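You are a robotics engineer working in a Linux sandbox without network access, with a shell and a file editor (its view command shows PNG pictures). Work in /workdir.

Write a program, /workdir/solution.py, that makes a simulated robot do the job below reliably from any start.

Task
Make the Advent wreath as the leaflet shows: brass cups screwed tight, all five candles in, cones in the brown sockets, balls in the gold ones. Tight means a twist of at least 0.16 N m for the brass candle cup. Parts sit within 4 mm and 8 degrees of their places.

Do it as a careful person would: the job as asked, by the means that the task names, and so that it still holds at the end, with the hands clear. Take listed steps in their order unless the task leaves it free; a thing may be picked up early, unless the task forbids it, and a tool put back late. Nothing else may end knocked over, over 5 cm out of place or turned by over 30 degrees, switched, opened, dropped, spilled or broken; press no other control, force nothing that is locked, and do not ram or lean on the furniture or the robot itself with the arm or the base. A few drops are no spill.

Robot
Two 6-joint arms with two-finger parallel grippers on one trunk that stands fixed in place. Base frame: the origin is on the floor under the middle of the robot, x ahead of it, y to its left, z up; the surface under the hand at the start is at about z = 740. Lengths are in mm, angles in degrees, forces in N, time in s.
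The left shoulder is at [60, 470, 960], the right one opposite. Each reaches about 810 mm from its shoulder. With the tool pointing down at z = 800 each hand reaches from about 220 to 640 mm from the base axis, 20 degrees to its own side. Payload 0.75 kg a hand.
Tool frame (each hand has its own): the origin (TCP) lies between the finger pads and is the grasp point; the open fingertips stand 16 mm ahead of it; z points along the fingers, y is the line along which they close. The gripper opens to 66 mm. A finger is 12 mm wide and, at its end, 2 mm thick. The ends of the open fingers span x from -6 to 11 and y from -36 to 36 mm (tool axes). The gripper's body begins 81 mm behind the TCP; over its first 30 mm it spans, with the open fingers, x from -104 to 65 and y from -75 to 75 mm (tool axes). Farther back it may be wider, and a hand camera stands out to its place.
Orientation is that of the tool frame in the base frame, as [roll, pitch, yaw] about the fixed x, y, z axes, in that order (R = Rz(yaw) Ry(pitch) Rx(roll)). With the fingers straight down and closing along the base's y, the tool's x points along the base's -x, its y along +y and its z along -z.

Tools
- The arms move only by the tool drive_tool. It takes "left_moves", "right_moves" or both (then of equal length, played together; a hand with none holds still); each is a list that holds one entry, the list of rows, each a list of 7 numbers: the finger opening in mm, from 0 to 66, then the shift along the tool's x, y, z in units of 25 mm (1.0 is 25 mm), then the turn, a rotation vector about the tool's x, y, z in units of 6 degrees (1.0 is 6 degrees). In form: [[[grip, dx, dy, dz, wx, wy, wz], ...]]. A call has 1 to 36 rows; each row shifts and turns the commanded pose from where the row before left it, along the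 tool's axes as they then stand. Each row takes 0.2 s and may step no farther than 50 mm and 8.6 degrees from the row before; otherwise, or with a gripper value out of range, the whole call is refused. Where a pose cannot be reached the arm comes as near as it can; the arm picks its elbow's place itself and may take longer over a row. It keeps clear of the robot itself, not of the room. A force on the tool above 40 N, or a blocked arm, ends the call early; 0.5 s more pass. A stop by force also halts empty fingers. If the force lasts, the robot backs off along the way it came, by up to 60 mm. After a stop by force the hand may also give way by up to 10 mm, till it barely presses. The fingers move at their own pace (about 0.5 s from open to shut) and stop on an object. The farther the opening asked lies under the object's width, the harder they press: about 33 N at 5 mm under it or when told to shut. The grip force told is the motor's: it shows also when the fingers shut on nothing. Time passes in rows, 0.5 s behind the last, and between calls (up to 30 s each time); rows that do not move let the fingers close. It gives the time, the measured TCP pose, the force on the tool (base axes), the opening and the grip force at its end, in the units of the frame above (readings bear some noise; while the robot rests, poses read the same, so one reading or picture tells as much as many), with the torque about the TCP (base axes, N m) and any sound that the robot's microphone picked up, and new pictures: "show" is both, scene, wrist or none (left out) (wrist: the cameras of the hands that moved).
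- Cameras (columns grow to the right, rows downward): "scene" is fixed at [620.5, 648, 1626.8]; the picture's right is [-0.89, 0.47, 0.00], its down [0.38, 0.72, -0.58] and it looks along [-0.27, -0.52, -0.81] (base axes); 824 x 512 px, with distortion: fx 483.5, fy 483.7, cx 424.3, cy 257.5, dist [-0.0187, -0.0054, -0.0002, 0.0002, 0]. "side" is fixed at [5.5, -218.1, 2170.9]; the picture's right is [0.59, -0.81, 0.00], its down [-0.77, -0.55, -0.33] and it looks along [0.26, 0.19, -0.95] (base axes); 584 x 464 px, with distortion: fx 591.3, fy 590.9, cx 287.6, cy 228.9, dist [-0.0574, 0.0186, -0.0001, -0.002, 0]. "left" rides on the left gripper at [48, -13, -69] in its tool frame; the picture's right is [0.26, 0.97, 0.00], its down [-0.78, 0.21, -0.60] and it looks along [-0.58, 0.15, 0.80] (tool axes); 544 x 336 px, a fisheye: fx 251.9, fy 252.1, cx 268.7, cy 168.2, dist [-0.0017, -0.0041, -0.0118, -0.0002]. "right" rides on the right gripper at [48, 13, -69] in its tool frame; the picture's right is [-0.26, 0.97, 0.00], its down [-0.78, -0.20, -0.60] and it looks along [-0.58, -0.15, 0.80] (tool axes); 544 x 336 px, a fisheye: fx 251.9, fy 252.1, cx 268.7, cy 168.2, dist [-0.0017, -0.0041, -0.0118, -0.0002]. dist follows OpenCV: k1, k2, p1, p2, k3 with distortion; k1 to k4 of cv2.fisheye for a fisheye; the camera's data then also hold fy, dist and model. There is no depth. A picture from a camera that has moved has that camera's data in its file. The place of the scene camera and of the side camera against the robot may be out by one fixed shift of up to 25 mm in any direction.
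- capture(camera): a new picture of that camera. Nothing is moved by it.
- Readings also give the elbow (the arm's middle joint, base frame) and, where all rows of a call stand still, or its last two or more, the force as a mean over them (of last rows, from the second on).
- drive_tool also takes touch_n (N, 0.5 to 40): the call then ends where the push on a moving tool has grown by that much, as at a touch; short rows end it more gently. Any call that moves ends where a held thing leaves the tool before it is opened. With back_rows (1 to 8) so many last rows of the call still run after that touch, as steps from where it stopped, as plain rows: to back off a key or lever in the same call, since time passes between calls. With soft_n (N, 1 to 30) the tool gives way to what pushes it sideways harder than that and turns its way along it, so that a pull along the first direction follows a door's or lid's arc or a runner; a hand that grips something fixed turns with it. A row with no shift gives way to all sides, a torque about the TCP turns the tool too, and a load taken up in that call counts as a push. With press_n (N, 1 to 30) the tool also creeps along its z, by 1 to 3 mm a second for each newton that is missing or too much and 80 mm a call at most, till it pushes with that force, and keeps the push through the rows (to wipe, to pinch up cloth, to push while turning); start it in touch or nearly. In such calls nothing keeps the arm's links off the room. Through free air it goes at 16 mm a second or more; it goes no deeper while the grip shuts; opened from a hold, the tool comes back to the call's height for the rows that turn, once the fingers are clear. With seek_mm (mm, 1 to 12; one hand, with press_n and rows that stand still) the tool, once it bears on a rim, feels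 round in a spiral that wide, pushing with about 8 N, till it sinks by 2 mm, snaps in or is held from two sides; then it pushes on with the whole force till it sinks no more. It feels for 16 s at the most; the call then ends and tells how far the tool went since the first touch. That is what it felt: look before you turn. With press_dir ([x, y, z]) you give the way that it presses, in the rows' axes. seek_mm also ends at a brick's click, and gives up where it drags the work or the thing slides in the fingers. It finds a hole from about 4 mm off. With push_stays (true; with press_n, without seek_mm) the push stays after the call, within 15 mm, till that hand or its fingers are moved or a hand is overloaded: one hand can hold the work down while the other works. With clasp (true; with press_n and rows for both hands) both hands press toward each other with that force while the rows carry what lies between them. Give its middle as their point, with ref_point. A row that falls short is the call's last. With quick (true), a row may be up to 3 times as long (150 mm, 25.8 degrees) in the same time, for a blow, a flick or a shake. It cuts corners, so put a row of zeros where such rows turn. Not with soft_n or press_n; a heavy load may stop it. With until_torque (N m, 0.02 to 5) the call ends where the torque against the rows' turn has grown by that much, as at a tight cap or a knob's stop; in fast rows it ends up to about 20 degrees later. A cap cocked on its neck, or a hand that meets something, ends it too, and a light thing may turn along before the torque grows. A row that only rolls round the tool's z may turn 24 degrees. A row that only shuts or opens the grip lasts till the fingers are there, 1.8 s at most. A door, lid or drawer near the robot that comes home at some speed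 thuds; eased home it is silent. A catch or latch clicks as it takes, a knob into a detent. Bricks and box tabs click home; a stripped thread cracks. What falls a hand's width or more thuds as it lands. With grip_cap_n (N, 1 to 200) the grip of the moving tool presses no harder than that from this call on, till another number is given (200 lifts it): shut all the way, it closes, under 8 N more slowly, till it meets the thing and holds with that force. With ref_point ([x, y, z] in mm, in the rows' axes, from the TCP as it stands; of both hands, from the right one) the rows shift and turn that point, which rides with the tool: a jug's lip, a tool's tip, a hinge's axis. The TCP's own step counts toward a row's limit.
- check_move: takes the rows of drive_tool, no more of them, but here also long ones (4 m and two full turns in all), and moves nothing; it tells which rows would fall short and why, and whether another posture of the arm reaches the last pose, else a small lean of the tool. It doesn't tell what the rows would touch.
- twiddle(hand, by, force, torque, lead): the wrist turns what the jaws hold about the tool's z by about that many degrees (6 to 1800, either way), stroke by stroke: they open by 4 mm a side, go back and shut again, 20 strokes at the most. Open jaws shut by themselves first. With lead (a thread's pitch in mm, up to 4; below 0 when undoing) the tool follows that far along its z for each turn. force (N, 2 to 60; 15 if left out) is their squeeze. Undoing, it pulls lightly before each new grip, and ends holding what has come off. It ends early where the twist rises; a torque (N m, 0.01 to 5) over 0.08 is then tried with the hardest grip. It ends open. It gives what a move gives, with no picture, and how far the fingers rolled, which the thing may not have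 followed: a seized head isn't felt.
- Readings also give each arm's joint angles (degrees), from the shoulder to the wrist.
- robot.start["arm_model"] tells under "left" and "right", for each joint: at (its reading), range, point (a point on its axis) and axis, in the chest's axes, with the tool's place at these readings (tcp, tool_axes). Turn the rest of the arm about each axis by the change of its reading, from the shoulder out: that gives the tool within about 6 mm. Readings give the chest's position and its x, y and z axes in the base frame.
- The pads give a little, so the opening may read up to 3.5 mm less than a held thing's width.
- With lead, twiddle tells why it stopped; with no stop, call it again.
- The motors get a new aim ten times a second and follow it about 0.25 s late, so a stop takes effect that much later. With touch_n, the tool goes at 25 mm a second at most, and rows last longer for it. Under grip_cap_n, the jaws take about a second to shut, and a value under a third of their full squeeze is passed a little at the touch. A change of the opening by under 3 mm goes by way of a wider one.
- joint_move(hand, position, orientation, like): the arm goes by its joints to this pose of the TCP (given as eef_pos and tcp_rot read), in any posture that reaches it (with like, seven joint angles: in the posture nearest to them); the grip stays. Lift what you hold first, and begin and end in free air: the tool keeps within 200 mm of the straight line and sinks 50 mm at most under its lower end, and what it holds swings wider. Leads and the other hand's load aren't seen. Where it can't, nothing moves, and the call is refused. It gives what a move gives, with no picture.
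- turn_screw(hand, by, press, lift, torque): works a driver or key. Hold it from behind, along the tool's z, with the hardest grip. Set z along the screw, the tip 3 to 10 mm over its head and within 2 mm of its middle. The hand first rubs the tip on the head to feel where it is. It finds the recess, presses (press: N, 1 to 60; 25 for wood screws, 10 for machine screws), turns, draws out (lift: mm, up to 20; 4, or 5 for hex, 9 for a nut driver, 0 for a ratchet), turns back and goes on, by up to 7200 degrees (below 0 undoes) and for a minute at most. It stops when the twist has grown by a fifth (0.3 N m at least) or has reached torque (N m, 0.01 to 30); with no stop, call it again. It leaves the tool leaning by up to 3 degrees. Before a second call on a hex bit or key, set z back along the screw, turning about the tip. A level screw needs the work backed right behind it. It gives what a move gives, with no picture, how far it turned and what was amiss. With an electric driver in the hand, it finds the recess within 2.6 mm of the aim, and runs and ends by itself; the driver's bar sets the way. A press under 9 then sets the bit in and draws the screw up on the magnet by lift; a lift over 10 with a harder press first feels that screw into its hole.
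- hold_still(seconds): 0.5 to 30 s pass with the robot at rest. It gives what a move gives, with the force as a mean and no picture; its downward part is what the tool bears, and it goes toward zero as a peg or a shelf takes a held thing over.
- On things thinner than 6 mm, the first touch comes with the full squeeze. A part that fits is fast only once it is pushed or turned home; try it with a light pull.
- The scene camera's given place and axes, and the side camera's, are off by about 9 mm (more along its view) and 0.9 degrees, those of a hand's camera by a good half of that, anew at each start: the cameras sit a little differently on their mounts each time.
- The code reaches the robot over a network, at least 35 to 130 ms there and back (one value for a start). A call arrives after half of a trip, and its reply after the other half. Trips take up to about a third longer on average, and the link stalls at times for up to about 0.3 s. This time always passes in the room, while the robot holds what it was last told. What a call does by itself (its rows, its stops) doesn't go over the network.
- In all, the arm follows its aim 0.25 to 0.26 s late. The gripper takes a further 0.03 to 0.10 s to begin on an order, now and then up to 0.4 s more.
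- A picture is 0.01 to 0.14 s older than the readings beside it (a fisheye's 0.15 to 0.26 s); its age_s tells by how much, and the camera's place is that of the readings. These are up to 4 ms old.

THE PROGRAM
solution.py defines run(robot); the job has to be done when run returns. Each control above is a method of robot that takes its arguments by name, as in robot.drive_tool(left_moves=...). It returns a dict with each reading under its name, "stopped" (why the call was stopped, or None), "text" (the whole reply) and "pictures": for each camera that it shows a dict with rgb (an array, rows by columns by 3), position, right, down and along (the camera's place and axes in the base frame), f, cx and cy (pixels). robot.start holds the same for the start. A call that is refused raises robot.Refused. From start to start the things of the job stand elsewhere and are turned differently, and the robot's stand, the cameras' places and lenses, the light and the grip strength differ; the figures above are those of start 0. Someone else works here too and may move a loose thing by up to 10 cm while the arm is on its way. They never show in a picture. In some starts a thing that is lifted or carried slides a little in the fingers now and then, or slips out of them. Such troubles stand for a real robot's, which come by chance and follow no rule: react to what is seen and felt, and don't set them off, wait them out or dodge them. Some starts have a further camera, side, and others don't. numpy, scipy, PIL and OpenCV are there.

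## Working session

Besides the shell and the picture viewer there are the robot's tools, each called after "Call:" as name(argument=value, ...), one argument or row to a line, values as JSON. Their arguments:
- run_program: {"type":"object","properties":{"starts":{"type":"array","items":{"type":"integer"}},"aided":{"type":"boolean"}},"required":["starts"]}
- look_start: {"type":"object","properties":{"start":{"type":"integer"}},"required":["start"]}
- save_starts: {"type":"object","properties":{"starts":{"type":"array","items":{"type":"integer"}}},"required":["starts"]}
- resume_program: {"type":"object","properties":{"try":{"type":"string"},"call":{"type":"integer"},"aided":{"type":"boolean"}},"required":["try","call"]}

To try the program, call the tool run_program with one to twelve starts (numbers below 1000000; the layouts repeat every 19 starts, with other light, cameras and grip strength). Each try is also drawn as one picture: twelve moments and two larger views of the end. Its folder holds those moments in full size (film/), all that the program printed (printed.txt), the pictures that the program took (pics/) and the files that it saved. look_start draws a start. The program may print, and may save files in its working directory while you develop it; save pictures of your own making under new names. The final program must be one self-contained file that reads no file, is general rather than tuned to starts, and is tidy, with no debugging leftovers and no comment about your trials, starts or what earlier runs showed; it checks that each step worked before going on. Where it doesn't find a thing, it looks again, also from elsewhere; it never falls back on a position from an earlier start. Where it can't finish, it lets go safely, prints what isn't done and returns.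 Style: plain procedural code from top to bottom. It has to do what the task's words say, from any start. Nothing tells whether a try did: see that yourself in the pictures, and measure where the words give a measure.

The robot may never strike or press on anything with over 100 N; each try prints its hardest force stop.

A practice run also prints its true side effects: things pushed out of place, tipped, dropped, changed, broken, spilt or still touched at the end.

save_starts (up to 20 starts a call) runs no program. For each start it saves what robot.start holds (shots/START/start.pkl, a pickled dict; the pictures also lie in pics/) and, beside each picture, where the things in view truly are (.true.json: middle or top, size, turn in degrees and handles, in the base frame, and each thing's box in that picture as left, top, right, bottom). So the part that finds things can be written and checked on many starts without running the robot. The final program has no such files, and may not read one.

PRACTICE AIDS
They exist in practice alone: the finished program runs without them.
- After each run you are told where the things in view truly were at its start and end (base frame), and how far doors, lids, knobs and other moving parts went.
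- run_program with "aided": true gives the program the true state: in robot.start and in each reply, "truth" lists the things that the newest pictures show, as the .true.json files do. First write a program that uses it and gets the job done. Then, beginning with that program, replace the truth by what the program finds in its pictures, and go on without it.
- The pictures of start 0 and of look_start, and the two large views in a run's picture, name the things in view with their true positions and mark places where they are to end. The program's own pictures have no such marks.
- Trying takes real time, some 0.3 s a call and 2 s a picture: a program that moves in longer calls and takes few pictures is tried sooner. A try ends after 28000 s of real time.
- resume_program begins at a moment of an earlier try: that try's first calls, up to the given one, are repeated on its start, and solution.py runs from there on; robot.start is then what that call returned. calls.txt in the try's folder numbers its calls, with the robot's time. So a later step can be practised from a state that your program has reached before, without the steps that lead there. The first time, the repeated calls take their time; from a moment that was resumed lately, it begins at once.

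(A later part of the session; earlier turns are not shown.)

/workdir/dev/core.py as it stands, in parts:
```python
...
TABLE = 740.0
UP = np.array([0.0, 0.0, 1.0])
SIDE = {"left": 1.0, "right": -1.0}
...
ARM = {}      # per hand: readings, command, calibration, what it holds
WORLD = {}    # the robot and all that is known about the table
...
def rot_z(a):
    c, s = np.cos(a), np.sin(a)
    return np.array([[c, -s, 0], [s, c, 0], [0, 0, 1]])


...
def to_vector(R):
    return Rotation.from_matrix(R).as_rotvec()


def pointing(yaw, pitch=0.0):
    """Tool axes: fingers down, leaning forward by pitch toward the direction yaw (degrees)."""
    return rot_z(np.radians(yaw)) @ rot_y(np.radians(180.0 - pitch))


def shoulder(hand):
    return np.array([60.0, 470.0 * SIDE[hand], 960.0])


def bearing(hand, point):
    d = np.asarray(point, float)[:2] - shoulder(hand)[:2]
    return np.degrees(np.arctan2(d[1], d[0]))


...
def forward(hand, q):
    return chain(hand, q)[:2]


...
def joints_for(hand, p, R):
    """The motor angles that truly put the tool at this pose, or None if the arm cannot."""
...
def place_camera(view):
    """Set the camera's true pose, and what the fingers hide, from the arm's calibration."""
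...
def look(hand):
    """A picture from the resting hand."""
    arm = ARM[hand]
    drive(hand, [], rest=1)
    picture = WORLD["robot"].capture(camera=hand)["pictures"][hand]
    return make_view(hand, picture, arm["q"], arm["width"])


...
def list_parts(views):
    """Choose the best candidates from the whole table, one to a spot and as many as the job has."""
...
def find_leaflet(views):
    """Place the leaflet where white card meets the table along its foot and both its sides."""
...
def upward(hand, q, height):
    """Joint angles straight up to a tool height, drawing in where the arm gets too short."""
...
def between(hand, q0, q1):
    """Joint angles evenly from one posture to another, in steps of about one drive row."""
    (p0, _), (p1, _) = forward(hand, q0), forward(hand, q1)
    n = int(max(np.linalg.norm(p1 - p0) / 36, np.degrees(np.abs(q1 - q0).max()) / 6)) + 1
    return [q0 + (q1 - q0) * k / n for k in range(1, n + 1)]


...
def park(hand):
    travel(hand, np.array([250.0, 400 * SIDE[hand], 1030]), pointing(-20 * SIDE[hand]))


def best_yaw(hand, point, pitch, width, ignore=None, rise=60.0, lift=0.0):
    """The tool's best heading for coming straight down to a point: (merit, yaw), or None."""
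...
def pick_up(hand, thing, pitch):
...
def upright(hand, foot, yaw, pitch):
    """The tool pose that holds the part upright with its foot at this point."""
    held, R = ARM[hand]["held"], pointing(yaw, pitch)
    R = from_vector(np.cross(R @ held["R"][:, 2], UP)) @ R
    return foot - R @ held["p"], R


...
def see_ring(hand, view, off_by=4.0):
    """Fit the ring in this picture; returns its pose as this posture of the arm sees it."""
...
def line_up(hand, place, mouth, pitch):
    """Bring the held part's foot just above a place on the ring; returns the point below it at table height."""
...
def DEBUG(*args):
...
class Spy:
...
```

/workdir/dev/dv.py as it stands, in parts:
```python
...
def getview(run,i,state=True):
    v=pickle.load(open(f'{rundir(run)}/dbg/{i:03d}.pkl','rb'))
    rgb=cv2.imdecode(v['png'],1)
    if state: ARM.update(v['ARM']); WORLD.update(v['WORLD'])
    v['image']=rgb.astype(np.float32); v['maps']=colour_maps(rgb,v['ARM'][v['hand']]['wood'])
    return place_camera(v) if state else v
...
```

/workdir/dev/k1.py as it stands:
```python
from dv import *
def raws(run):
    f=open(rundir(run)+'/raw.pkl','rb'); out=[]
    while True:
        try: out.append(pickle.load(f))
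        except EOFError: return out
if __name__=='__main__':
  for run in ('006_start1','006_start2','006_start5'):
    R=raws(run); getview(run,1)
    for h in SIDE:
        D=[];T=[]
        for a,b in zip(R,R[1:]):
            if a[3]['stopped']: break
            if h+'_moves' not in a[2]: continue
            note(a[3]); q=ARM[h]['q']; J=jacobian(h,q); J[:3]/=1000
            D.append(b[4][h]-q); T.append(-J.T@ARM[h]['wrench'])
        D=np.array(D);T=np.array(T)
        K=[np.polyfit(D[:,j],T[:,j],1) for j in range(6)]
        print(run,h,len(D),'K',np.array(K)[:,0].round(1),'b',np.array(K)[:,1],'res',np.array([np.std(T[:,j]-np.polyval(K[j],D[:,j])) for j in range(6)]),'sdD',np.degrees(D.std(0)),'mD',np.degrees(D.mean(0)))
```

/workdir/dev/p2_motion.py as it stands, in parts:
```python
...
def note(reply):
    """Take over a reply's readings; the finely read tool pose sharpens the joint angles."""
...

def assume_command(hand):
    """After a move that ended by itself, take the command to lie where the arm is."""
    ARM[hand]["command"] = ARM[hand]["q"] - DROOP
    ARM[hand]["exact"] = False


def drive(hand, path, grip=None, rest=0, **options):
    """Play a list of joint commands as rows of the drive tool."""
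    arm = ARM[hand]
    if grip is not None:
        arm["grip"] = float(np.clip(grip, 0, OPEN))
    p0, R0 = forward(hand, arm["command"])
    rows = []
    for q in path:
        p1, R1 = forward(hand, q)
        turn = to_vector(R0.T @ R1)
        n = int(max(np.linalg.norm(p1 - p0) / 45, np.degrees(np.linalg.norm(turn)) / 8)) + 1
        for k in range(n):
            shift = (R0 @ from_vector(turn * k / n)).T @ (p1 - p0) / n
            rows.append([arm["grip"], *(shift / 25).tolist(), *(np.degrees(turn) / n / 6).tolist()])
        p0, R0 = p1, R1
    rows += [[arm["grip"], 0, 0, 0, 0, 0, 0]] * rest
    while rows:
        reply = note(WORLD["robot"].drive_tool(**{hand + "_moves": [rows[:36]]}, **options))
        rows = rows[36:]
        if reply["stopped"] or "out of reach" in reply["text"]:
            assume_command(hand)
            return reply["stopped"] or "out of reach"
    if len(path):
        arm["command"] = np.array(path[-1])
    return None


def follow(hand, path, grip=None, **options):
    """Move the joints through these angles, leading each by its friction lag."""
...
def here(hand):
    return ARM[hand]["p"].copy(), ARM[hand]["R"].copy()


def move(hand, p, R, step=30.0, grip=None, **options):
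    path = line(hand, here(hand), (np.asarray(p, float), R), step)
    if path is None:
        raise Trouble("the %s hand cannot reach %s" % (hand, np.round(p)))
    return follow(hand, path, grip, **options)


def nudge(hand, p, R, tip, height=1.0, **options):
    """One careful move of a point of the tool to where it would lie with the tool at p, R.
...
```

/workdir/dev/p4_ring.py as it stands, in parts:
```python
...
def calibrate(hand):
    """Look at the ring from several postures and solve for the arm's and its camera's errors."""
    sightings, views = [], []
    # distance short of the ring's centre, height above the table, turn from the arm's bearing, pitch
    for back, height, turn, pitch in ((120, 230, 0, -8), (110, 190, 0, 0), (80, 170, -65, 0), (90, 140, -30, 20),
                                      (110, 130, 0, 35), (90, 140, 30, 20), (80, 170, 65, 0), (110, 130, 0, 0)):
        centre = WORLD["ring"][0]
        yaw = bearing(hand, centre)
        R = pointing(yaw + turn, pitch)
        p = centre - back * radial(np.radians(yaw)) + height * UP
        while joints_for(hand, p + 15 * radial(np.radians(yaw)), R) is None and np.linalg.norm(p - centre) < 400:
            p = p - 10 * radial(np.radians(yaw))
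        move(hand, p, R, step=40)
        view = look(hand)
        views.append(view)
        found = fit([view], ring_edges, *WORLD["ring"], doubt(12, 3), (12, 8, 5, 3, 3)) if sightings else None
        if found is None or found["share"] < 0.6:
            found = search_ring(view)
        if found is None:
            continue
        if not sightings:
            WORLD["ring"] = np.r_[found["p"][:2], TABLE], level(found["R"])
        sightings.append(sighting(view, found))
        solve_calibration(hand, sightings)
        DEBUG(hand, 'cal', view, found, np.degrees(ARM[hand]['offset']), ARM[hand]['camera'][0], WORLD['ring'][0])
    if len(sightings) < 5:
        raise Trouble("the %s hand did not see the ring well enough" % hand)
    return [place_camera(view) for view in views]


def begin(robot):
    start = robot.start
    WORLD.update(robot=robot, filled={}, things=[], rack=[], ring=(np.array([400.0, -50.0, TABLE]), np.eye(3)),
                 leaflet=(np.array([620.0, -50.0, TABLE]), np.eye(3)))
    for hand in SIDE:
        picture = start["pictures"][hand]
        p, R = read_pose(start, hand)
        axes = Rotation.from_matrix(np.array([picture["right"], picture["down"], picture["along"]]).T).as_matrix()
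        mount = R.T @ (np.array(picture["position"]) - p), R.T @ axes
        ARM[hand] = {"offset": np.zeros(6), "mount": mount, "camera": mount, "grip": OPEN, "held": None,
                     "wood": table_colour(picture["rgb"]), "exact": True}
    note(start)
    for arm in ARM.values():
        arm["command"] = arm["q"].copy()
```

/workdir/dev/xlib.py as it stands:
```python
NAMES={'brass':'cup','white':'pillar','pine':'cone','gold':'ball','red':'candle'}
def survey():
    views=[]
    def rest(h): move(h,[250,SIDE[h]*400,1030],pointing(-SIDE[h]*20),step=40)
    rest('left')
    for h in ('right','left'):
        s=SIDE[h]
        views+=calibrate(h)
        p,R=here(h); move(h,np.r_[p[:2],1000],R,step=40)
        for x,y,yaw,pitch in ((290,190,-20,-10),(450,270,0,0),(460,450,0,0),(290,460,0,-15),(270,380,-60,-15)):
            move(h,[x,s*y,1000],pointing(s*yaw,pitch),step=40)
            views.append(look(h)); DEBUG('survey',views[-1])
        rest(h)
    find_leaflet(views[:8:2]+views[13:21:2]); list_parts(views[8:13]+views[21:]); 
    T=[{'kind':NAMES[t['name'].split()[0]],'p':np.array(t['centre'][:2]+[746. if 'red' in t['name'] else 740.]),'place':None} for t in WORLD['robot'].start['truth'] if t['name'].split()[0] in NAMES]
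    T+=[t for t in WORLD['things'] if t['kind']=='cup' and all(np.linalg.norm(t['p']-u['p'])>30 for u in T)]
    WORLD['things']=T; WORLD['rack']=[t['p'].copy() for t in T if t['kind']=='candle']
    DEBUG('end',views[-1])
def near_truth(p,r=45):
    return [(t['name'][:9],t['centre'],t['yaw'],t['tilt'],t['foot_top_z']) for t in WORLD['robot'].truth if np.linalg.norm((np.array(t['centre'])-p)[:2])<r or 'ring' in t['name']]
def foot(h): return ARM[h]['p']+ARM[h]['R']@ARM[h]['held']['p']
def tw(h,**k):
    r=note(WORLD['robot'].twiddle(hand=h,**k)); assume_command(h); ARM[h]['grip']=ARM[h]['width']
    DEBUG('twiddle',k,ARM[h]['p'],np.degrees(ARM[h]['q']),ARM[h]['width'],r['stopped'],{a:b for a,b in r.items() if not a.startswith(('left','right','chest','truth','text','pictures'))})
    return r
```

```bash
cd /workdir/dev; cat > ed.py <<'EOF'
def sub(f,a,b):
    s=open(f).read(); assert s.count(a)==1,(f,a,s.count(a)); open(f,'w').write(s.replace(a,b))
def cut(f,a,b,new):
    s=open(f).read(); i=s.index(a); j=s.index(b,i+1) if b else len(s); open(f,'w').write(s[:i]+new+s[j:])
EOF
python3 - <<'EOF'
from ed import *
cut('p2_motion.py','def assume_command','def drive(','')
sub('p2_motion.py','''            assume_command(hand)
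''','''            arm["command"] = arm["q"].copy()
''')
sub('p4_ring.py',''', "exact": True}''','}')
sub('p4_ring.py','''    return [place_camera(view) for view in views]
''','''    return views


def agree_waists(seen):
    """Turn both waists' zeros so that the arms agree on where the ring is; seen holds each one's idea of it."""
    left, right = (np.linalg.norm((seen[hand][0] - shoulder(hand))[:2]) for hand in SIDE)
    y = (right ** 2 - left ** 2) / (4 * shoulder("left")[1])
    centre = np.array([shoulder("left")[0] + np.sqrt(right ** 2 - (y + shoulder("left")[1]) ** 2), y, TABLE])
    for hand, arm in ARM.items():
        turn = np.radians(bearing(hand, centre) - bearing(hand, seen[hand][0]))
        arm["offset"][0] += turn
        arm["p"], arm["R"] = forward(hand, arm["q"] + arm["offset"])
        WORLD["ring"] = centre, rot_z(turn) @ seen[hand][1]
        DEBUG('waist', hand, np.degrees(turn), centre, np.degrees(to_vector(WORLD['ring'][1])))
''')
sub('p4_ring.py','''        move(hand, p, R, step=40)
        view = look(hand)''','''        follow(hand, between(hand, ARM[hand]["q"], joints_for(hand, p, R)))
        view = look(hand)''')
cut('xlib.py','def survey','    T=[{','''def survey():
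    views=[]; seen={}; more=[]
    def go(h,p,R): follow(h,between(h,ARM[h]['q'],joints_for(h,p,R)))
    def rest(h): go(h,[250,SIDE[h]*400,1030],pointing(-SIDE[h]*20))
    rest('left')
    for h in ('right','left'):
        s=SIDE[h]
        views+=calibrate(h); seen[h]=WORLD['ring']
        follow(h,upward(h,ARM[h]['q'],1000)[1:])
        for x,y,yaw,pitch in ((290,190,-20,-10),(450,270,0,0),(460,450,0,0),(290,460,0,-15),(270,380,-60,-15)):
            go(h,[x,s*y,1000],pointing(s*yaw,pitch))
            more.append(look(h))
        rest(h)
    agree_waists(seen)
    for v in views+more: place_camera(v)
    for v in more: DEBUG('survey',v)
    find_leaflet(views[::2]); list_parts(more)
''')
sub('xlib.py',"assume_command(h)","ARM[h]['command']=ARM[h]['q'].copy()")
sub('xlib.py',"DEBUG('end',views[-1])","DEBUG('end',more[-1])")
EOF
cat > x3.py <<'EOF'
def run(robot):
  robot=Spy(robot); begin(robot); survey()
  h='right'
  try:
    for place in (8,11):
        cups=[t for t in WORLD['things'] if t['kind']=='cup' and t['place'] is None]
        cup=max(cups,key=lambda t:(best_yaw(h,t['p']+30*UP,0,50,t,40) or (-99,0))[0])
        pick_up(h,cup,0)
        target,yaw=line_up(h,place,31,0)
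        for z in (30,26,22,18):
            nudge(h,*upright(h,target+z*UP,yaw,0),ARM[h]['held']['p']); DEBUG('down',z,foot(h)-target,ARM[h]['wrench'])
            if foot(h)[2]-target[2]>z+3: break
        v=look(h); DEBUG('on stud',v,near_truth(target))
        ARM[h]['held']=None
        for k in range(6):
            r=tw(h,by=360,lead=1.5,torque=0.2) if place==8 else tw(h,by=1800,lead=1.5,torque=0.25,force=25)
            v=look(h); DEBUG('after',v,near_truth(target))
            if place==11 and k==1: break
        p,R=here(h); move(h,p+60*UP,R,grip=50)
        WORLD['things'].append({'kind':'cup','p':target+21.5*UP,'place':place}); WORLD['filled'][place]='cup'
        v=look(h); see_ring(h,v); DEBUG('above',v,near_truth(target))
    park(h)
  except Trouble as e: DEBUG(e)
EOF
sed -i 's|src+=.\\n.+open(sys.argv\[1\]).read()|src+="\\n"+open("xlib.py").read()+"\\n"+open(sys.argv[1]).read()|' build.py; cat build.py; python3 build.py x3.py; python3 -c "import core"
```

```text
import sys,glob,os
os.chdir('/workdir/dev')
src=''.join(open(f).read() for f in sorted(glob.glob('p[1-9]_*.py')))
open('core.py','w').write(src)
if len(sys.argv)>1: src+="\n"+open("xlib.py").read()+"\n"+open(sys.argv[1]).read()
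else: src=src.replace('def run(robot):','def _run(robot):')+'\ndef run(robot):\n    _run(Spy(robot))\n'
open('/workdir/solution.py','w').write(src)
```

Call:
run_program(
  starts=[2,5,9],
  aided=true,
)

```text
start 2: the program crashed; ended at 196 s after 119 calls; force stops 0; side effects: none; picture: runs/007_start2/film.png
truly, at the start (base frame, mm): fir wreath ring middle [426.0, -64.0, 759.0], turned -91.0 degrees; red candle middle [503.0, -277.0, 821.0], turned -85.0 degrees; pine cone pick middle [404.0, 160.0, 775.0], turned -141.0 degrees; gold ball pick middle [427.0, 407.0, 774.0], turned -91.0 degrees; red candle middle [508.0, -333.0, 821.0], turned -85.0 degrees; pine cone pick middle [536.0, 272.0, 775.0], turned -176.0 degrees; gold ball pick middle [571.0, 153.0, 773.0], turned 131.0 degrees; red candle middle [513.0, -389.0, 821.0], turned -85.0 degrees; pine cone pick middle [593.0, 298.0, 775.0], turned 10.0 degrees; gold ball pick middle [304.0, 212.0, 773.0], turned -105.0 degrees; red candle middle [518.0, -445.0, 821.0], turned -85.0 degrees; pine cone pick middle [506.0, 349.0, 775.0], turned 179.0 degrees; gold ball pick middle [491.0, 162.0, 774.0], turned -74.0 degrees; white pillar candle middle [667.0, -452.0, 790.0], turned -30.0 degrees; brass candle cup middle [342.0, -311.0, 758.0], turned -165.0 degrees; brass candle cup middle [356.0, -524.0, 758.0], turned 45.0 degrees
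truly, at the end (base frame, mm): fir wreath ring middle [425.0, -63.0, 759.0], turned -91.0 degrees; red candle middle [503.0, -277.0, 821.0], turned -85.0 degrees; pine cone pick middle [404.0, 160.0, 775.0], turned -141.0 degrees; gold ball pick middle [427.0, 407.0, 774.0], turned -91.0 degrees; red candle middle [508.0, -333.0, 821.0], turned -85.0 degrees; pine cone pick middle [536.0, 272.0, 775.0], turned -176.0 degrees; gold ball pick middle [571.0, 153.0, 773.0], turned 131.0 degrees; red candle middle [513.0, -389.0, 821.0], turned -85.0 degrees; pine cone pick middle [593.0, 298.0, 775.0], turned 10.0 degrees; gold ball pick middle [304.0, 212.0, 773.0], turned -105.0 degrees; red candle middle [518.0, -445.0, 821.0], turned -85.0 degrees; pine cone pick middle [506.0, 349.0, 775.0], turned 179.0 degrees; gold ball pick middle [491.0, 162.0, 774.0], turned -74.0 degrees; white pillar candle middle [667.0, -452.0, 790.0], turned -30.0 degrees; brass candle cup middle [337.0, -147.0, 782.0], turned -147.0 degrees; brass candle cup middle [356.0, -524.0, 758.0], turned 45.0 degrees
Traceback (most recent call last):
  File "solution.py", line 1132, in run
    v=look(h); DEBUG('after',v,near_truth(target))
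  File "solution.py", line 338, in look
    drive(hand, [], rest=1)
    ~~~~~^^^^^^^^^^^^^^^^^^
  File "solution.py", line 166, in drive
    reply = note(WORLD["robot"].drive_tool(**{hand + "_moves": [rows[:36]]}, **options))
                 ~~~~~~~~~~~~~~~~~~~~~~~~~^^^^^^^^^^^^^^^^^^^^^^^^^^^^^^^^^^^^^^^^^^^^^
  File "solution.py", line 1074, in call
    r = fn(**k); self.n += 1; self.t = r.get('t', self.t); self.last = r
Refused: 66.2 is not a number from 0 to 66

start 5: the program crashed; ended at 250 s after 122 calls; force stops 0; side effects: none; picture: runs/007_start5/film.png
truly, at the start (base frame, mm): fir wreath ring middle [409.0, -99.0, 759.0], turned -93.0 degrees; red candle middle [523.0, -326.0, 821.0], turned -90.0 degrees; pine cone pick middle [522.0, 344.0, 775.0], turned -93.0 degrees; gold ball pick middle [453.0, 329.0, 774.0], turned -2.0 degrees; red candle middle [524.0, -382.0, 821.0], turned -90.0 degrees; pine cone pick middle [380.0, 110.0, 775.0], turned -4.0 degrees; gold ball pick middle [317.0, 132.0, 753.0], turned 64.0 degrees; red candle middle [524.0, -438.0, 821.0], turned -90.0 degrees; pine cone pick middle [339.0, 391.0, 775.0], turned 122.0 degrees; gold ball pick middle [602.0, 152.0, 774.0], turned 135.0 degrees; red candle middle [524.0, -494.0, 821.0], turned -90.0 degrees; pine cone pick middle [328.0, 330.0, 775.0], turned 87.0 degrees; gold ball pick middle [612.0, 261.0, 774.0], turned 6.0 degrees; white pillar candle middle [289.0, -610.0, 790.0], turned 62.0 degrees; brass candle cup middle [314.0, -317.0, 758.0], turned 107.0 degrees; brass candle cup middle [398.0, -604.0, 758.0], turned -92.0 degrees
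truly, at the end (base frame, mm): fir wreath ring middle [411.0, -97.0, 759.0], turned -94.0 degrees; red candle middle [523.0, -326.0, 821.0], turned -90.0 degrees; pine cone pick middle [522.0, 344.0, 775.0], turned -93.0 degrees; gold ball pick middle [453.0, 329.0, 774.0], turned -2.0 degrees; red candle middle [524.0, -382.0, 821.0], turned -90.0 degrees; pine cone pick middle [380.0, 110.0, 775.0], turned -4.0 degrees; gold ball pick middle [317.0, 132.0, 753.0], turned 64.0 degrees; red candle middle [524.0, -438.0, 821.0], turned -90.0 degrees; pine cone pick middle [339.0, 391.0, 775.0], turned 122.0 degrees; gold ball pick middle [602.0, 152.0, 774.0], turned 135.0 degrees; red candle middle [524.0, -494.0, 821.0], turned -90.0 degrees; pine cone pick middle [328.0, 330.0, 775.0], turned 87.0 degrees; gold ball pick middle [612.0, 261.0, 774.0], turned 6.0 degrees; white pillar candle middle [289.0, -610.0, 790.0], turned 62.0 degrees; brass candle cup middle [319.0, -177.0, 782.0], turned -12.0 degrees; brass candle cup middle [398.0, -604.0, 758.0], turned -92.0 degrees
Traceback (most recent call last):
  File "solution.py", line 1132, in run
    v=look(h); DEBUG('after',v,near_truth(target))
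  File "solution.py", line 338, in look
    drive(hand, [], rest=1)
    ~~~~~^^^^^^^^^^^^^^^^^^
  File "solution.py", line 166, in drive
    reply = note(WORLD["robot"].drive_tool(**{hand + "_moves": [rows[:36]]}, **options))
                 ~~~~~~~~~~~~~~~~~~~~~~~~~^^^^^^^^^^^^^^^^^^^^^^^^^^^^^^^^^^^^^^^^^^^^^
  File "solution.py", line 1074, in call
    r = fn(**k); self.n += 1; self.t = r.get('t', self.t); self.last = r
Refused: 66.1 is not a number from 0 to 66

start 9: the program ran to its end; ended at 457 s after 181 calls; force stops 0; side effects: none; picture: runs/007_start9/film.png
truly, at the start (base frame, mm): fir wreath ring middle [398.0, -10.0, 759.0], turned -91.0 degrees; red candle middle [459.0, -242.0, 821.0], turned -94.0 degrees; pine cone pick middle [494.0, 189.0, 775.0], turned -68.0 degrees; gold ball pick middle [278.0, 249.0, 774.0], turned 14.0 degrees; red candle middle [455.0, -298.0, 821.0], turned -94.0 degrees; pine cone pick middle [257.0, 398.0, 775.0], turned -135.0 degrees; gold ball pick middle [427.0, 213.0, 773.0], turned 60.0 degrees; red candle middle [451.0, -354.0, 821.0], turned -94.0 degrees; pine cone pick middle [338.0, 232.0, 775.0], turned 34.0 degrees; gold ball pick middle [462.0, 416.0, 774.0], turned -97.0 degrees; red candle middle [448.0, -410.0, 821.0], turned -94.0 degrees; pine cone pick middle [599.0, 395.0, 775.0], turned 31.0 degrees; gold ball pick middle [496.0, 303.0, 774.0], turned 116.0 degrees; white pillar candle middle [223.0, -459.0, 790.0], turned 106.0 degrees; brass candle cup middle [367.0, -366.0, 758.0], turned 120.0 degrees; brass candle cup middle [331.0, -510.0, 758.0], turned -84.0 degrees
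truly, at the end (base frame, mm): fir wreath ring middle [390.0, -20.0, 759.0], turned -92.0 degrees; red candle middle [459.0, -242.0, 821.0], turned -94.0 degrees; pine cone pick middle [494.0, 189.0, 775.0], turned -68.0 degrees; gold ball pick middle [278.0, 249.0, 774.0], turned 14.0 degrees; red candle middle [455.0, -298.0, 821.0], turned -94.0 degrees; pine cone pick middle [257.0, 398.0, 775.0], turned -135.0 degrees; gold ball pick middle [427.0, 213.0, 773.0], turned 60.0 degrees; red candle middle [451.0, -354.0, 821.0], turned -94.0 degrees; pine cone pick middle [338.0, 232.0, 775.0], turned 34.0 degrees; gold ball pick middle [462.0, 416.0, 774.0], turned -97.0 degrees; red candle middle [448.0, -410.0, 821.0], turned -94.0 degrees; pine cone pick middle [599.0, 395.0, 775.0], turned 31.0 degrees; gold ball pick middle [496.0, 303.0, 774.0], turned 116.0 degrees; white pillar candle middle [223.0, -459.0, 790.0], turned 106.0 degrees; brass candle cup middle [367.0, -366.0, 758.0], turned 120.0 degrees; brass candle cup middle [300.0, -103.0, 780.0], turned -15.0 degrees
```

```bash
cd /workdir; for s in 9 5; do echo == $s; grep -v -e ' cal ' -e survey -e parts runs/007_start$s/debug.txt | sed 's/fir wreat/R/; s/brass can/C/' | cut -c1-330; done; grep twiddle runs/007_start9/replies.txt | cut -c1-500 | sed -n '1p;6,8p'
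```

```text
== 9
c83 t92  waist left 1.17 [408.16  -8.2  740.  ] [ 0.    0.   -0.75]
c83 t92  waist right -2.54 [408.16  -8.2  740.  ] [ 0.    0.   -2.12]
c83 t92  leaflet [598.16 143.8  740.  ] -2.00 75.86
c83 t92 #26 end
c83 t92  pick cup [ 331. -510.  740.] 0 (14.0, np.float64(-8.396317276638024))
c86 t104 #27 right locate cup [n83 s0.74 p[ 336.9 -506.8  741.2] sp[0.3 0.2 0.6]] [ 331. -510.  740.]
c90 t107 #28 right locate cup [n97 s0.61 p[ 337.1 -506.9  741.8] sp[0.2 0.1 0.4]] [ 336.89 -506.84  740.  ]
c90 t107     miss [ 0.83 -3.36 -2.67]
c91 t108     miss [-1.26 -0.32  0.13]
c92 t109     miss [-0.99 -0.4   0.61]
c93 t110     miss [0.39 0.65 0.91]
c97 t113 #29 right held cup [n110 s0.97 p[ 338.7 -504.1  818.4] sp[0.7 0.2 0.5]] [-0.11  0.21 29.09] [ 0.16  0.02 26.13] [ 0.01  0.   -1.  ] 38.60
c97 t113  place 8 0 (np.float64(12.865167852548211), np.float64(55.66090659535884))
c100 t118 #30 right held cup [n85 s0.74 p[317.7 -91.9 831. ] sp[0.4 0.4 0.4]] [ 0.16  0.02 26.13] [ 0.65 -0.08 25.43] [ 0.01  0.01 -1.  ] 38.60
c100 t118 #30 right ring [n161 s0.85 p[408.4  -9.2 740. ] sp[0.3 0.2 0.3]] [ 0.1   0.01 -2.19]
c100 t118     miss [  0.93   0.03 -18.15]
c101 t119     miss [-1.79  1.08  0.01]
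c102 t120     miss [0.43 0.02 1.  ]
c104 t121 #31 right held cup [n103 s0.90 p[318.  -92.3 811.7] sp[0.4 0.4 0.4]] [ 0.65 -0.08 25.43] [ 0.71 -0.09 25.23] [ 0.01  0.01 -1.  ] 38.60
c104 t121 #31 right ring [n145 s0.79 p[408.5  -9.5 740. ] sp[0.4 0.2 0.3]] [ 0.08 -0.03 -2.29]
c104 t121     miss [ 0.46  0.17 -6.91]
c105 t122     miss [-0.91 -0.38 -0.49]
c106 t123     miss [-0.77  1.4   0.82]
c107 t124     miss [0.58 0.6  1.89]
c108 t124     miss [0.32 0.29 1.98]
c109 t125  down 30 [ 0.74  0.81 30.26] [ 0.   -0.6   1.1   0.    0.05  0.03]
c110 t126  down 26 [ 1.02  1.11 29.76] [-1.1  -1.9   7.   -0.15  0.11 -0.02]
c112 t126 #32 on stud [('R', [398.0, -10.0, 759.0], -91.0, 0, [740.0, 778.0]), ('C', [310.0, -93.0, 787.0], -22.0, 3, [768.0, 806.0])]
c113 t159  twiddle {'by': 360, 'lead': 1.5, 'torque': 0.2} [322.34 -89.81 796.52] [ 58.04  35.33  90.93  -7.16  56.34 -33.43] 27.80 the grip shut on nothing {'stopped': 'the grip shut on nothing', 't': 159.3, 'fingers rolled': 150.0, 'strokes': 2}
c115 t161 #33 after [('R', [400.0, -10.0, 759.0], -91.0, 0, [740.0, 778.0]), ('C', [312.0, -95.0, 783.0], -171.0, 0, [765.0, 801.0])]
c116 t188  twiddle {'by': 360, 'lead': 1.5, 'torque': 0.2} [321.02 -91.55 796.79] [ 58.02  35.14  91.24  -7.08  56.53 154.38] 64.80 None {'stopped': None, 't': 187.7, 'fingers rolled': 360.0, 'strokes': 3}
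c118 t188 #34 after [('R', [399.0, -10.0, 759.0], -91.0, 0, [740.0, 778.0]), ('C', [311.0, -95.0, 782.0], -169.0, 0, [764.0, 800.0])]
c119 t218  twiddle {'by': 360, 'lead': 1.5, 'torque': 0.2} [317.69 -92.66 793.38] [ 58.34  35.37  91.62  -7.22  56.44 153.92] 43.60 None {'stopped': None, 't': 218.2, 'fingers rolled': 360.0, 'strokes': 3}
c121 t219 #35 after [('R', [396.0, -12.0, 759.0], -92.0, 0, [740.0, 778.0]), ('C', [308.0, -96.0, 781.0], -171.0, 0, [763.0, 799.0])]
c122 t308  twiddle {'by': 360, 'lead': 1.5, 'torque': 0.2} [329.9  -96.48 787.59] [  56.76   35.53   92.68   -7.09   53.16 -136.5 ] 65.60 the twist at the wrist rose to the torque asked for {'stopped': 'the twist at the wrist rose to the torque asked for', 't': 307.6, 'fingers rolled': 237.0, 'strokes': 4}
c124 t308 #36 after [('R', [390.0, -21.0, 759.0], -93.0, 0, [740.0, 778.0]), ('C', [300.0, -103.0, 780.0], -16.0, 0, [762.0, 798.0])]
c125 t313  twiddle {'by': 360, 'lead': 1.5, 'torque': 0.2} [331.29 -96.06 788.47] [  56.68   35.52   92.48   -7.18   53.22 -136.73] 0.30 the jaws are shut, and hold nothing {'stopped': 'the jaws are shut, and hold nothing', 't': 312.7, 'fingers rolled': 0.0, 'strokes': 0}
c127 t313 #37 after [('R', [388.0, -22.0, 759.0], -93.0, 0, [740.0, 778.0]), ('C', [297.0, -103.0, 780.0], -16.0, 0, [762.0, 798.0])]
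c128 t316  twiddle {'by': 360, 'lead': 1.5, 'torque': 0.2} [331.01 -96.06 788.27] [  56.71   35.52   92.54   -7.17   53.17 -136.7 ] 0.40 the jaws are shut, and hold nothing {'stopped': 'the jaws are shut, and hold nothing', 't': 315.6, 'fingers rolled': 0.0, 'strokes': 0}
c130 t316 #38 after [('R', [388.0, -22.0, 759.0], -93.0, 0, [740.0, 778.0]), ('C', [297.0, -103.0, 780.0], -16.0, 0, [762.0, 798.0])]
c133 t318 #39 right ring [n71 s0.29 p[401.6 -15.1 738.3] sp[0.3 0.7 0.8]] [-0.2  -0.12 -1.5 ]
c133 t318 #39 above [('R', [388.0, -22.0, 759.0], -93.0, 0, [740.0, 778.0]), ('C', [297.0, -103.0, 780.0], -16.0, 0, [762.0, 798.0])]
c133 t318  pick cup [ 317.21 -237.89  740.  ] 0 (14.0, np.float64(42.063969224334386))
c136 t326 #40 right locate cup [n92 s0.84 p[ 317.  -238.6  740.3] sp[0.3 0.2 0.6]] [ 317.21 -237.89  740.  ]
c140 t328 #41 right locate cup [n137 s0.88 p[ 317.1 -238.7  741.5] sp[0.2 0.1 0.3]] [ 316.99 -238.56  740.  ]
c140 t328     miss [ 3.12 -0.54 -5.05]
c141 t329     miss [1.46 0.62 1.2 ]
c142 t330     miss [-0.13  1.43  1.65]
c143 t331     miss [ 0.15 -0.71  1.49]
c147 t335 #42 right held cup [n112 s0.96 p[ 313.7 -237.   818.7] sp[0.5 0.4 0.5]] [ 0.92  0.1  28.5 ] [ 0.73  0.06 26.74] [-0.01  0.01 -1.  ] 38.50
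c147 t335  place 11 0 (np.float64(12.25987870893755), np.float64(40.72697980135569))
c150 t339 #43 right held cup [n82 s0.71 p[ 481.6 -100.1  828.2] sp[0.5 0.3 0.4]] [ 0.73  0.06 26.74] [ 1.22 -0.01 26.72] [-0.02  0.01 -1.  ] 38.50
c150 t339 #43 right ring [n96 s0.71 p[398.9 -18.8 741.1] sp[0.2 0.3 0.4]] [ 0.05 -0.02 -3.63]
c150 t339     miss [ -1.6   -9.92 -14.16]
c151 t341     miss [ 0.69 -0.79  6.58]
c152 t341     miss [-1.1  -0.02 -3.55]
c153 t342     miss [ 0.23 -1.23  0.05]
c154 t343     miss [1.16 1.14 2.32]
c155 t344     miss [-0.65 -0.09 -0.14]
c156 t344     miss [ 1.    0.46 -0.59]
c159 t346 #44 right held cup [n104 s0.90 p[ 478.8 -110.8  815.1] sp[0.4 0.3 0.4]] [ 1.22 -0.01 26.72] [ 1.19 -0.07 26.52] [-0.02  0.01 -1.  ] 38.50
c159 t346 #44 right ring [n82 s0.66 p[398.7 -18.9 741.1] sp[0.2 0.3 0.3]] [ 0.04 -0.07 -3.63]
c159 t346     miss [ 1.24  0.81 -9.04]
c160 t347     miss [-1.13 -0.89  0.62]
c161 t348     miss [2.68 2.38 3.97]
c162 t349     miss [0.89 0.45 7.4 ]
c163 t350     miss [ 2.92 -2.45 -1.93]
c164 t350     miss [ 1.94 -3.66 -2.32]
c165 t351     miss [ 0.99 -0.24  1.78]
c167 t353  down 30 [ 0.28  0.25 29.75] [ 0.9   0.4   2.5  -0.11  0.05  0.06]
c168 t353  down 26 [-0.24 -0.11 26.31] [-2.3  -3.1   3.8   0.   -0.12  0.04]
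c169 t354  down 22 [-0.09 -0.01 26.31] [-4.1  -3.5   8.   -0.17 -0.03 -0.08]
c171 t355 #45 on stud [('R', [388.0, -22.0, 759.0], -93.0, 0, [740.0, 778.0])]
c172 t374  twiddle {'by': 1800, 'lead': 1.5, 'torque': 0.25, 'force': 25} [ 480.83 -109.42  795.67] [ 42.63  51.14  60.48  -5.36  69.08 113.82] 28.00 the grip shut on nothing {'stopped': 'the grip shut on nothing', 't': 374.0, 'fingers rolled': 150.0, 'strokes': 2}
c174 t375 #46 after [('R', [389.0, -21.0, 759.0], -93.0, 0, [740.0, 778.0])]
c175 t446  twiddle {'by': 1800, 'lead': 1.5, 'torque': 0.25, 'force': 25} [ 482.49 -112.8   798.44] [ 42.2   51.18  59.83  -5.23  70.32 149.8 ] 65.40 None {'stopped': None, 't': 446.4, 'fingers rolled': 490.0, 'strokes': 6}
c177 t447 #47 after [('R', [390.0, -20.0, 759.0], -92.0, 0, [740.0, 778.0])]
c180 t449 #48 right ring [n174 s0.70 p[399.7 -17.9 739.5] sp[0.3 0.2 0.5]] [ 0.19 -0.16 -3.11]
c180 t449 #48 above [('R', [390.0, -20.0, 759.0], -92.0, 0, [740.0, 778.0])]
== 5
c83 t95  waist left 0.37 [405.11 -98.64 740.  ] [ 0.    0.   -3.21]
c83 t95  waist right 2.30 [405.11 -98.64 740.  ] [ 0.    0.   -2.99]
c83 t95  leaflet [ 660.11 -170.64  740.  ] 4.00 93.63
c83 t95 #26 end
c83 t95  pick cup [ 314. -317.  740.] 0 (14.0, np.float64(31.063170740312444))
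c86 t106 #27 right locate cup [n102 s0.95 p[ 313.  -317.9  740.8] sp[0.2 0.2 0.5]] [ 314. -317.  740.]
c90 t109 #28 right locate cup [n119 s0.80 p[ 313.  -317.6  740.8] sp[0.2 0.2 0.4]] [ 313.02 -317.94  740.  ]
c90 t109     miss [-1.92 -1.7  -5.88]
c91 t110     miss [-0.27  0.94 -0.2 ]
c92 t111     miss [ 0.12 -0.72  0.37]
c96 t114 #29 right held cup [n115 s0.93 p[ 312.5 -315.4  820. ] sp[0.4 0.2 0.3]] [ 0.15 -0.24 29.62] [-0.63  0.29 27.4 ] [ 0.05  0.01 -1.  ] 38.60
c96 t114  place 8 0 (np.float64(11.59264320124771), np.float64(48.70682415227481))
c99 t117 #30 right held cup [n106 s0.85 p[ 314.5 -180.4  831.7] sp[0.3 0.2 0.3]] [-0.63  0.29 27.4 ] [ 0.19  0.21 26.28] [ 0.04  0.01 -1.  ] 38.60
c99 t117 #30 right ring [n165 s0.88 p[405.2 -99.7 740.3] sp[0.2 0.2 0.3]] [ 0.15 -0.07 -3.  ]
c99 t117     miss [  0.21  -0.61 -18.75]
c100 t118     miss [-2.01 -1.75 -1.4 ]
c101 t119     miss [ 0.46  1.13 -0.89]
c102 t120     miss [-0.19 -0.52 -0.47]
c103 t121     miss [-0.05  0.07 -0.05]
c105 t121 #31 right held cup [n116 s0.95 p[ 314.5 -181.2  813. ] sp[0.3 0.2 0.3]] [ 0.19  0.21 26.28] [ 0.3   0.21 26.24] [ 0.04  0.01 -1.  ] 38.60
c105 t121 #31 right ring [n166 s0.88 p[ 405.7 -100.   740.4] sp[0.4 0.2 0.4]] [ 0.15 -0.07 -3.01]
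c105 t121     miss [ 0.54 -0.17 -7.94]
c106 t122     miss [-1.46 -1.85 -1.56]
c107 t123     miss [ 0.67  2.62 -0.33]
c108 t124     miss [ 0.13  0.81 -0.1 ]
c109 t125     miss [-0.55 -1.39  0.33]
c110 t125     miss [0.74 0.38 1.52]
c111 t126     miss [-1.05  0.96  1.45]
c113 t128  down 30 [ 0.32  1.44 31.66] [ 0.7   0.2  -0.2  -0.07  0.01  0.11]
c114 t128  down 26 [ 0.16  1.12 26.95] [-0.2   0.8   3.7  -0.07  0.07 -0.04]
c115 t129  down 22 [ 0.48  1.02 26.54] [-1.8  -2.4  13.4  -0.04  0.16  0.  ]
c117 t130 #32 on stud [('R', [409.0, -99.0, 759.0], -93.0, 0, [740.0, 778.0]), ('C', [317.0, -180.0, 783.0], 130.0, 0, [765.0, 801.0])]
c118 t197  twiddle {'by': 360, 'lead': 1.5, 'torque': 0.2} [ 317.19 -180.16  778.55] [ 45.4   28.21 108.61   6.1   47.29 175.25] 65.60 None {'stopped': None, 't': 197.2, 'fingers rolled': 153.0, 'strokes': 5}
c120 t198 #33 after [('R', [410.0, -99.0, 759.0], -93.0, 0, [740.0, 778.0]), ('C', [319.0, -181.0, 783.0], -20.0, 0, [765.0, 801.0])]
c121 t250  twiddle {'by': 360, 'lead': 1.5, 'torque': 0.2} [ 320.01 -175.8   780.74] [ 46.03  28.51 107.41   4.73  48.03  -0.25] 66.10 None {'stopped': None, 't': 249.6, 'fingers rolled': 360.0, 'strokes': 4}
c113 t159.3 twiddle right {'by': 360, 'lead': 1.5, 'torque': 0.2} pos[318.8, -94.4, 794.3] F[0.4, 1.7, 3.1] T[-0.14, 0.02, -0.07] g27.8/14.7 the grip shut on nothing ['fingers rolled: 150.0', 'strokes: 2', 'stopped: the grip shut on nothing']
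c128 t315.6 twiddle right {'by': 360, 'lead': 1.5, 'torque': 0.2} pos[326.7, -100.2, 785.9] F[1.8, 1.9, -0.1] T[-0.04, 0.03, -0.03] g0.4/0.1 the jaws are shut, and hold nothing ['fingers rolled: 0.0', 'strokes: 0', 'stopped: the jaws are shut, and hold nothing']
c172 t374.0 twiddle right {'by': 1800, 'lead': 1.5, 'torque': 0.25, 'force': 25} pos[474.8, -111.9, 792.3] F[-2.5, -3.2, 0.3] T[0.05, -0.12, 0.0] g28.0/24.8 the grip shut on nothing ['fingers rolled: 150.0', 'strokes: 2', 'stopped: the grip shut on nothing']
c175 t446.4 twiddle right {'by': 1800, 'lead': 1.5, 'torque': 0.25, 'force': 25} pos[476.6, -115.4, 795.1] F[0.9, 1.7, -1.2] T[0.09, 0.01, -0.01] g65.4/0.0  ['fingers rolled: 490.0', 'strokes: 6']
```

```bash
cd /workdir/dev; cat > k2.py <<'EOF'
from k1 import *
def show(run,a0,a1,h='right'):
    R=raws(run); getview(run,1); pq=None
    for a,b in zip(R,R[1:]):
        note(a[3]); q=ARM[h]['q'].copy(); c=b[4][h]
        if a0<=a[0]<=a1 and pq is not None: print(a[0],'dc',np.degrees(c-pc),'dq',np.degrees(q-pq),'lead',np.degrees(c-q))
        pq,pc=q,c
if __name__=='__main__':
    show('007_start5',98,115); print(); show('007_start9',149,169)
EOF
python3 k2.py
```

```text
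98 dc [0. 0. 0. 0. 0. 0.] dq [-0.02  0.09 -0.06  0.21  0.01 -0.34] lead [ 0.23  0.19 -0.19  0.03 -0.05 -0.1 ]
100 dc [ 0.    2.33  1.34 -0.28 -3.18  0.  ] dq [-0.02  2.19  0.53 -0.23 -3.2  -0.38] lead [ 0.25  0.34  0.61 -0.02 -0.03  0.28]
101 dc [0.   0.   0.   0.22 0.71 0.  ] dq [-0.01  0.06  0.06  0.01  0.79  0.02] lead [ 0.27  0.28  0.55  0.2  -0.11  0.26]
102 dc [ 0.    0.    0.    0.13 -0.49  0.  ] dq [ 0.01  0.04  0.01  0.17 -0.47 -0.02] lead [ 0.25  0.23  0.54  0.16 -0.13  0.27]
103 dc [ 0.    0.    0.   -0.32  0.27  0.  ] dq [-0.03  0.07 -0.   -0.02  0.09  0.09] lead [ 0.29  0.17  0.54 -0.14  0.05  0.18]
104 dc [0. 0. 0. 0. 0. 0.] dq [ 0.01  0.01  0.01  0.   -0.01  0.  ] lead [ 0.28  0.16  0.53 -0.15  0.07  0.18]
106 dc [ 0.    1.07  0.22 -0.16 -1.68  0.  ] dq [ 0.02  0.9   0.01 -0.17 -1.4   0.04] lead [ 0.25  0.33  0.74 -0.14 -0.22  0.14]
107 dc [0.   0.   0.   0.   0.82 0.  ] dq [ 0.    0.2   0.02 -0.46  1.    0.23] lead [ 0.25  0.13  0.71  0.32 -0.39 -0.09]
108 dc [ 0.    0.    0.    0.41 -0.61  0.  ] dq [ 0.01 -0.02  0.06  0.25 -0.53  0.04] lead [ 0.25  0.15  0.65  0.48 -0.47 -0.13]
109 dc [ 0.    0.    0.    0.15 -0.18  0.  ] dq [-0.01  0.05  0.    0.34 -0.57 -0.05] lead [ 0.26  0.1   0.65  0.28 -0.07 -0.08]
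110 dc [ 0.    0.    0.   -0.55  0.44  0.  ] dq [ 0.01  0.04  0.27 -0.09  0.01 -0.05] lead [ 0.25  0.07  0.39 -0.18  0.35 -0.03]
111 dc [ 0.    0.    0.   -0.1  -0.86  0.  ] dq [ 0.   -0.05  0.06 -0.59 -0.26 -0.02] lead [ 0.25  0.12  0.33  0.3  -0.24 -0.01]
112 dc [0.   0.   0.   0.48 0.   0.  ] dq [ 0.    0.03 -0.05  0.16 -0.14 -0.  ] lead [ 0.24  0.09  0.38  0.63 -0.1  -0.01]
113 dc [ 0.    0.59  0.16  0.31 -0.54  0.  ] dq [ 0.    0.25  0.03  0.55 -0.38  0.01] lead [ 0.24  0.42  0.51  0.39 -0.27 -0.02]
114 dc [ 0.    0.75  0.12 -0.72 -0.59  0.  ] dq [ 0.01  0.58  0.19 -0.06 -0.77 -0.1 ] lead [ 0.23  0.6   0.45 -0.28 -0.09  0.08]
115 dc [ 0.    0.67  0.11 -0.21 -0.74  0.  ] dq [ 0.19  0.04  0.03 -0.53 -0.13  0.03] lead [ 0.04  1.22  0.52  0.04 -0.7   0.05]

149 dc [0. 0. 0. 0. 0. 0.] dq [-0.01  0.1  -0.16 -0.    0.06 -0.01] lead [-0.64 -0.34  0.43 -0.37 -0.73  0.57]
151 dc [-0.58 -2.46  6.52 -0.19 -5.64  0.  ] dq [-0.49 -0.66  5.43 -0.15 -5.09  0.07] lead [-0.73 -2.13  1.52 -0.41 -1.28  0.5 ]
152 dc [ 0.   -0.55 -2.04 -0.29  2.1   0.  ] dq [-0.13 -0.58 -0.91 -0.13  1.54  0.14] lead [-0.6  -2.1   0.39 -0.56 -0.72  0.35]
153 dc [ 0.    2.6   0.23  0.84 -0.23  0.  ] dq [-0.01  0.25  0.25  0.51 -0.49  0.09] lead [-0.59  0.25  0.37 -0.23 -0.47  0.26]
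154 dc [ 0.    0.    0.   -0.29  0.63  0.  ] dq [-0.11  0.16  0.14 -0.05  0.24 -0.01] lead [-0.48  0.09  0.23 -0.47 -0.08  0.27]
155 dc [ 0.   -1.18 -0.59  0.   -0.35  0.  ] dq [ 0.04  0.1  -0.7  -0.16  0.36  0.03] lead [-0.52 -1.2   0.34 -0.31 -0.79  0.24]
156 dc [0.   0.   0.   0.5  0.94 0.  ] dq [-0.01 -0.04  0.    0.21  0.44  0.07] lead [-0.5  -1.16  0.34 -0.02 -0.29  0.17]
157 dc [ 0.    0.    0.   -0.16 -0.29  0.  ] dq [ 0.01  0.01 -0.03 -0.    0.11 -0.  ] lead [-0.51 -1.17  0.37 -0.17 -0.68  0.17]
158 dc [0. 0. 0. 0. 0. 0.] dq [-0.01 -0.   -0.03 -0.01  0.15 -0.01] lead [-0.51 -1.16  0.4  -0.16 -0.83  0.18]
160 dc [ 0.    2.12  0.43  0.   -1.48  0.  ] dq [-0.06  0.58  0.81  0.1  -2.36  0.03] lead [-0.45  0.38  0.01 -0.27  0.04  0.16]
161 dc [0.   0.   0.   0.   0.36 0.  ] dq [ 0.01  0.43 -0.15 -0.06  1.13  0.14] lead [-0.46 -0.05  0.16 -0.21 -0.73  0.01]
162 dc [ 0.82 -2.26  2.22 -0.3  -2.55 -1.01] dq [ 0.09 -0.39  1.44 -0.13 -2.44 -0.66] lead [ 0.27 -1.92  0.94 -0.38 -0.83 -0.34]
163 dc [ 0.   -0.65 -1.44 -0.07  1.49  0.  ] dq [ 0.43 -0.79 -0.34 -0.18  1.07 -0.11] lead [-0.17 -1.78 -0.16 -0.27 -0.42 -0.22]
164 dc [-0.45 -0.22  1.44  0.   -1.17  0.  ] dq [ 0.01 -0.31  0.54  0.04 -0.92 -0.21] lead [-0.63 -1.68  0.74 -0.32 -0.67 -0.01]
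165 dc [-0.4   1.99  0.28  0.   -0.25  0.48] dq [-0.36  0.21  0.43  0.07 -0.4   0.17] lead [-0.67  0.1   0.6  -0.39 -0.52  0.3 ]
166 dc [ 0.    0.    0.   -0.22 -0.15  0.  ] dq [-0.06  0.08  0.19 -0.25 -0.18  0.15] lead [-0.61  0.02  0.41 -0.36 -0.49  0.15]
167 dc [ 0.    0.33  0.1   0.64 -0.49  0.  ] dq [-0.02  0.12  0.12  0.26 -0.69  0.15] lead [-0.59  0.22  0.38  0.03 -0.29  0.  ]
168 dc [ 0.    0.34  0.19  0.   -0.37  0.  ] dq [-0.06  0.26  0.19  0.18 -0.34  0.01] lead [-0.53  0.29  0.38 -0.15 -0.32 -0.01]
169 dc [ 0.    0.39  0.19  0.   -0.57  0.  ] dq [-0.01  0.13 -0.26  0.02  0.22 -0.03] lead [-0.52  0.55  0.83 -0.16 -1.11  0.02]
```

```bash
cd /workdir/dev; cat > x4.py <<'EOF'
def run(robot):
  robot=Spy(robot); begin(robot); h='right'; arm=ARM[h]
  follow(h,between(h,arm['q'],joints_for(h,[400,-100,930],pointing(45,15))))
  def log(tag): DEBUG(tag,'lead',np.degrees(arm['command']-arm['q']),'p',arm['p']-forward(h,arm['command'])[0])
  c0=arm['command'].copy(); e=np.eye(6)
  for k in range(8): drive(h,[c0+1e-5*(k%2)*e[4]]); log('tiny')
  for k in range(12): drive(h,[c0+np.radians(1.0)*(k%2)*(e[4]+e[3])]); log('w1')
  for k in range(12): drive(h,[c0+np.radians(1.0)*(k%2)*(e[4]+e[3])],rest=4); log('w1rest')
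  for k in range(12): drive(h,[c0+np.radians(1.0)*(k%2)*(e[4]+e[3])],touch_n=30); log('w1touch')
  for k in range(12):
      a=arm['command'].copy(); b=c0+np.radians(1.0)*(k%2)*(e[4]+e[3]); drive(h,[a+(b-a)*s for s in (.2,.4,.6,.8,1)]); log('w5rows')
  for k in range(12): drive(h,[c0+np.radians(0.15)*k*(e[4]+e[3])]); log('creep')
  for k in range(12): drive(h,[c0+np.radians(20.0)*(k%2)*(e[5])]); log('roll')
  for k in range(10):
      c=c0+np.radians(1.0)*(k%2)*(e[4]+e[3]); p,R=forward(h,c)
      try: note(robot.joint_move(hand=h,position=p.tolist(),orientation=Rotation.from_matrix(R).as_euler('xyz',degrees=True).tolist()))
      except robot.Refused as x: DEBUG(x); break
      arm['command']=c; log('joint')
  DEBUG(robot.last['text'])
EOF
python3 build.py x4.py
```

```text
(no output)
```

Call:
run_program(
  starts=[5],
)

```text
start 5: the program ran to its end; ended at 95 s after 91 calls; force stops 0; side effects: none; picture: runs/008_start5/film.png
truly, at the start (base frame, mm): fir wreath ring middle [409.0, -99.0, 759.0], turned -93.0 degrees; red candle middle [523.0, -326.0, 821.0], turned -90.0 degrees; pine cone pick middle [522.0, 344.0, 775.0], turned -93.0 degrees; gold ball pick middle [453.0, 329.0, 774.0], turned -2.0 degrees; red candle middle [524.0, -382.0, 821.0], turned -90.0 degrees; pine cone pick middle [380.0, 110.0, 775.0], turned -4.0 degrees; gold ball pick middle [317.0, 132.0, 753.0], turned 64.0 degrees; red candle middle [524.0, -438.0, 821.0], turned -90.0 degrees; pine cone pick middle [339.0, 391.0, 775.0], turned 122.0 degrees; gold ball pick middle [602.0, 152.0, 774.0], turned 135.0 degrees; red candle middle [524.0, -494.0, 821.0], turned -90.0 degrees; pine cone pick middle [328.0, 330.0, 775.0], turned 87.0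 degrees; gold ball pick middle [612.0, 261.0, 774.0], turned 6.0 degrees; white pillar candle middle [289.0, -610.0, 790.0], turned 62.0 degrees; brass candle cup middle [314.0, -317.0, 758.0], turned 107.0 degrees; brass candle cup middle [398.0, -604.0, 758.0], turned -92.0 degrees
truly, at the end (base frame, mm): fir wreath ring middle [409.0, -99.0, 759.0], turned -93.0 degrees; red candle middle [523.0, -326.0, 821.0], turned -90.0 degrees; pine cone pick middle [522.0, 344.0, 775.0], turned -93.0 degrees; gold ball pick middle [453.0, 329.0, 774.0], turned -2.0 degrees; red candle middle [524.0, -382.0, 821.0], turned -90.0 degrees; pine cone pick middle [380.0, 110.0, 775.0], turned -4.0 degrees; gold ball pick middle [317.0, 132.0, 753.0], turned 64.0 degrees; red candle middle [524.0, -438.0, 821.0], turned -90.0 degrees; pine cone pick middle [339.0, 391.0, 775.0], turned 122.0 degrees; gold ball pick middle [602.0, 152.0, 774.0], turned 135.0 degrees; red candle middle [524.0, -494.0, 821.0], turned -90.0 degrees; pine cone pick middle [328.0, 330.0, 775.0], turned 87.0 degrees; gold ball pick middle [612.0, 261.0, 774.0], turned 6.0 degrees; white pillar candle middle [289.0, -610.0, 790.0], turned 62.0 degrees; brass candle cup middle [314.0, -317.0, 758.0], turned 107.0 degrees; brass candle cup middle [398.0, -604.0, 758.0], turned -92.0 degrees
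```

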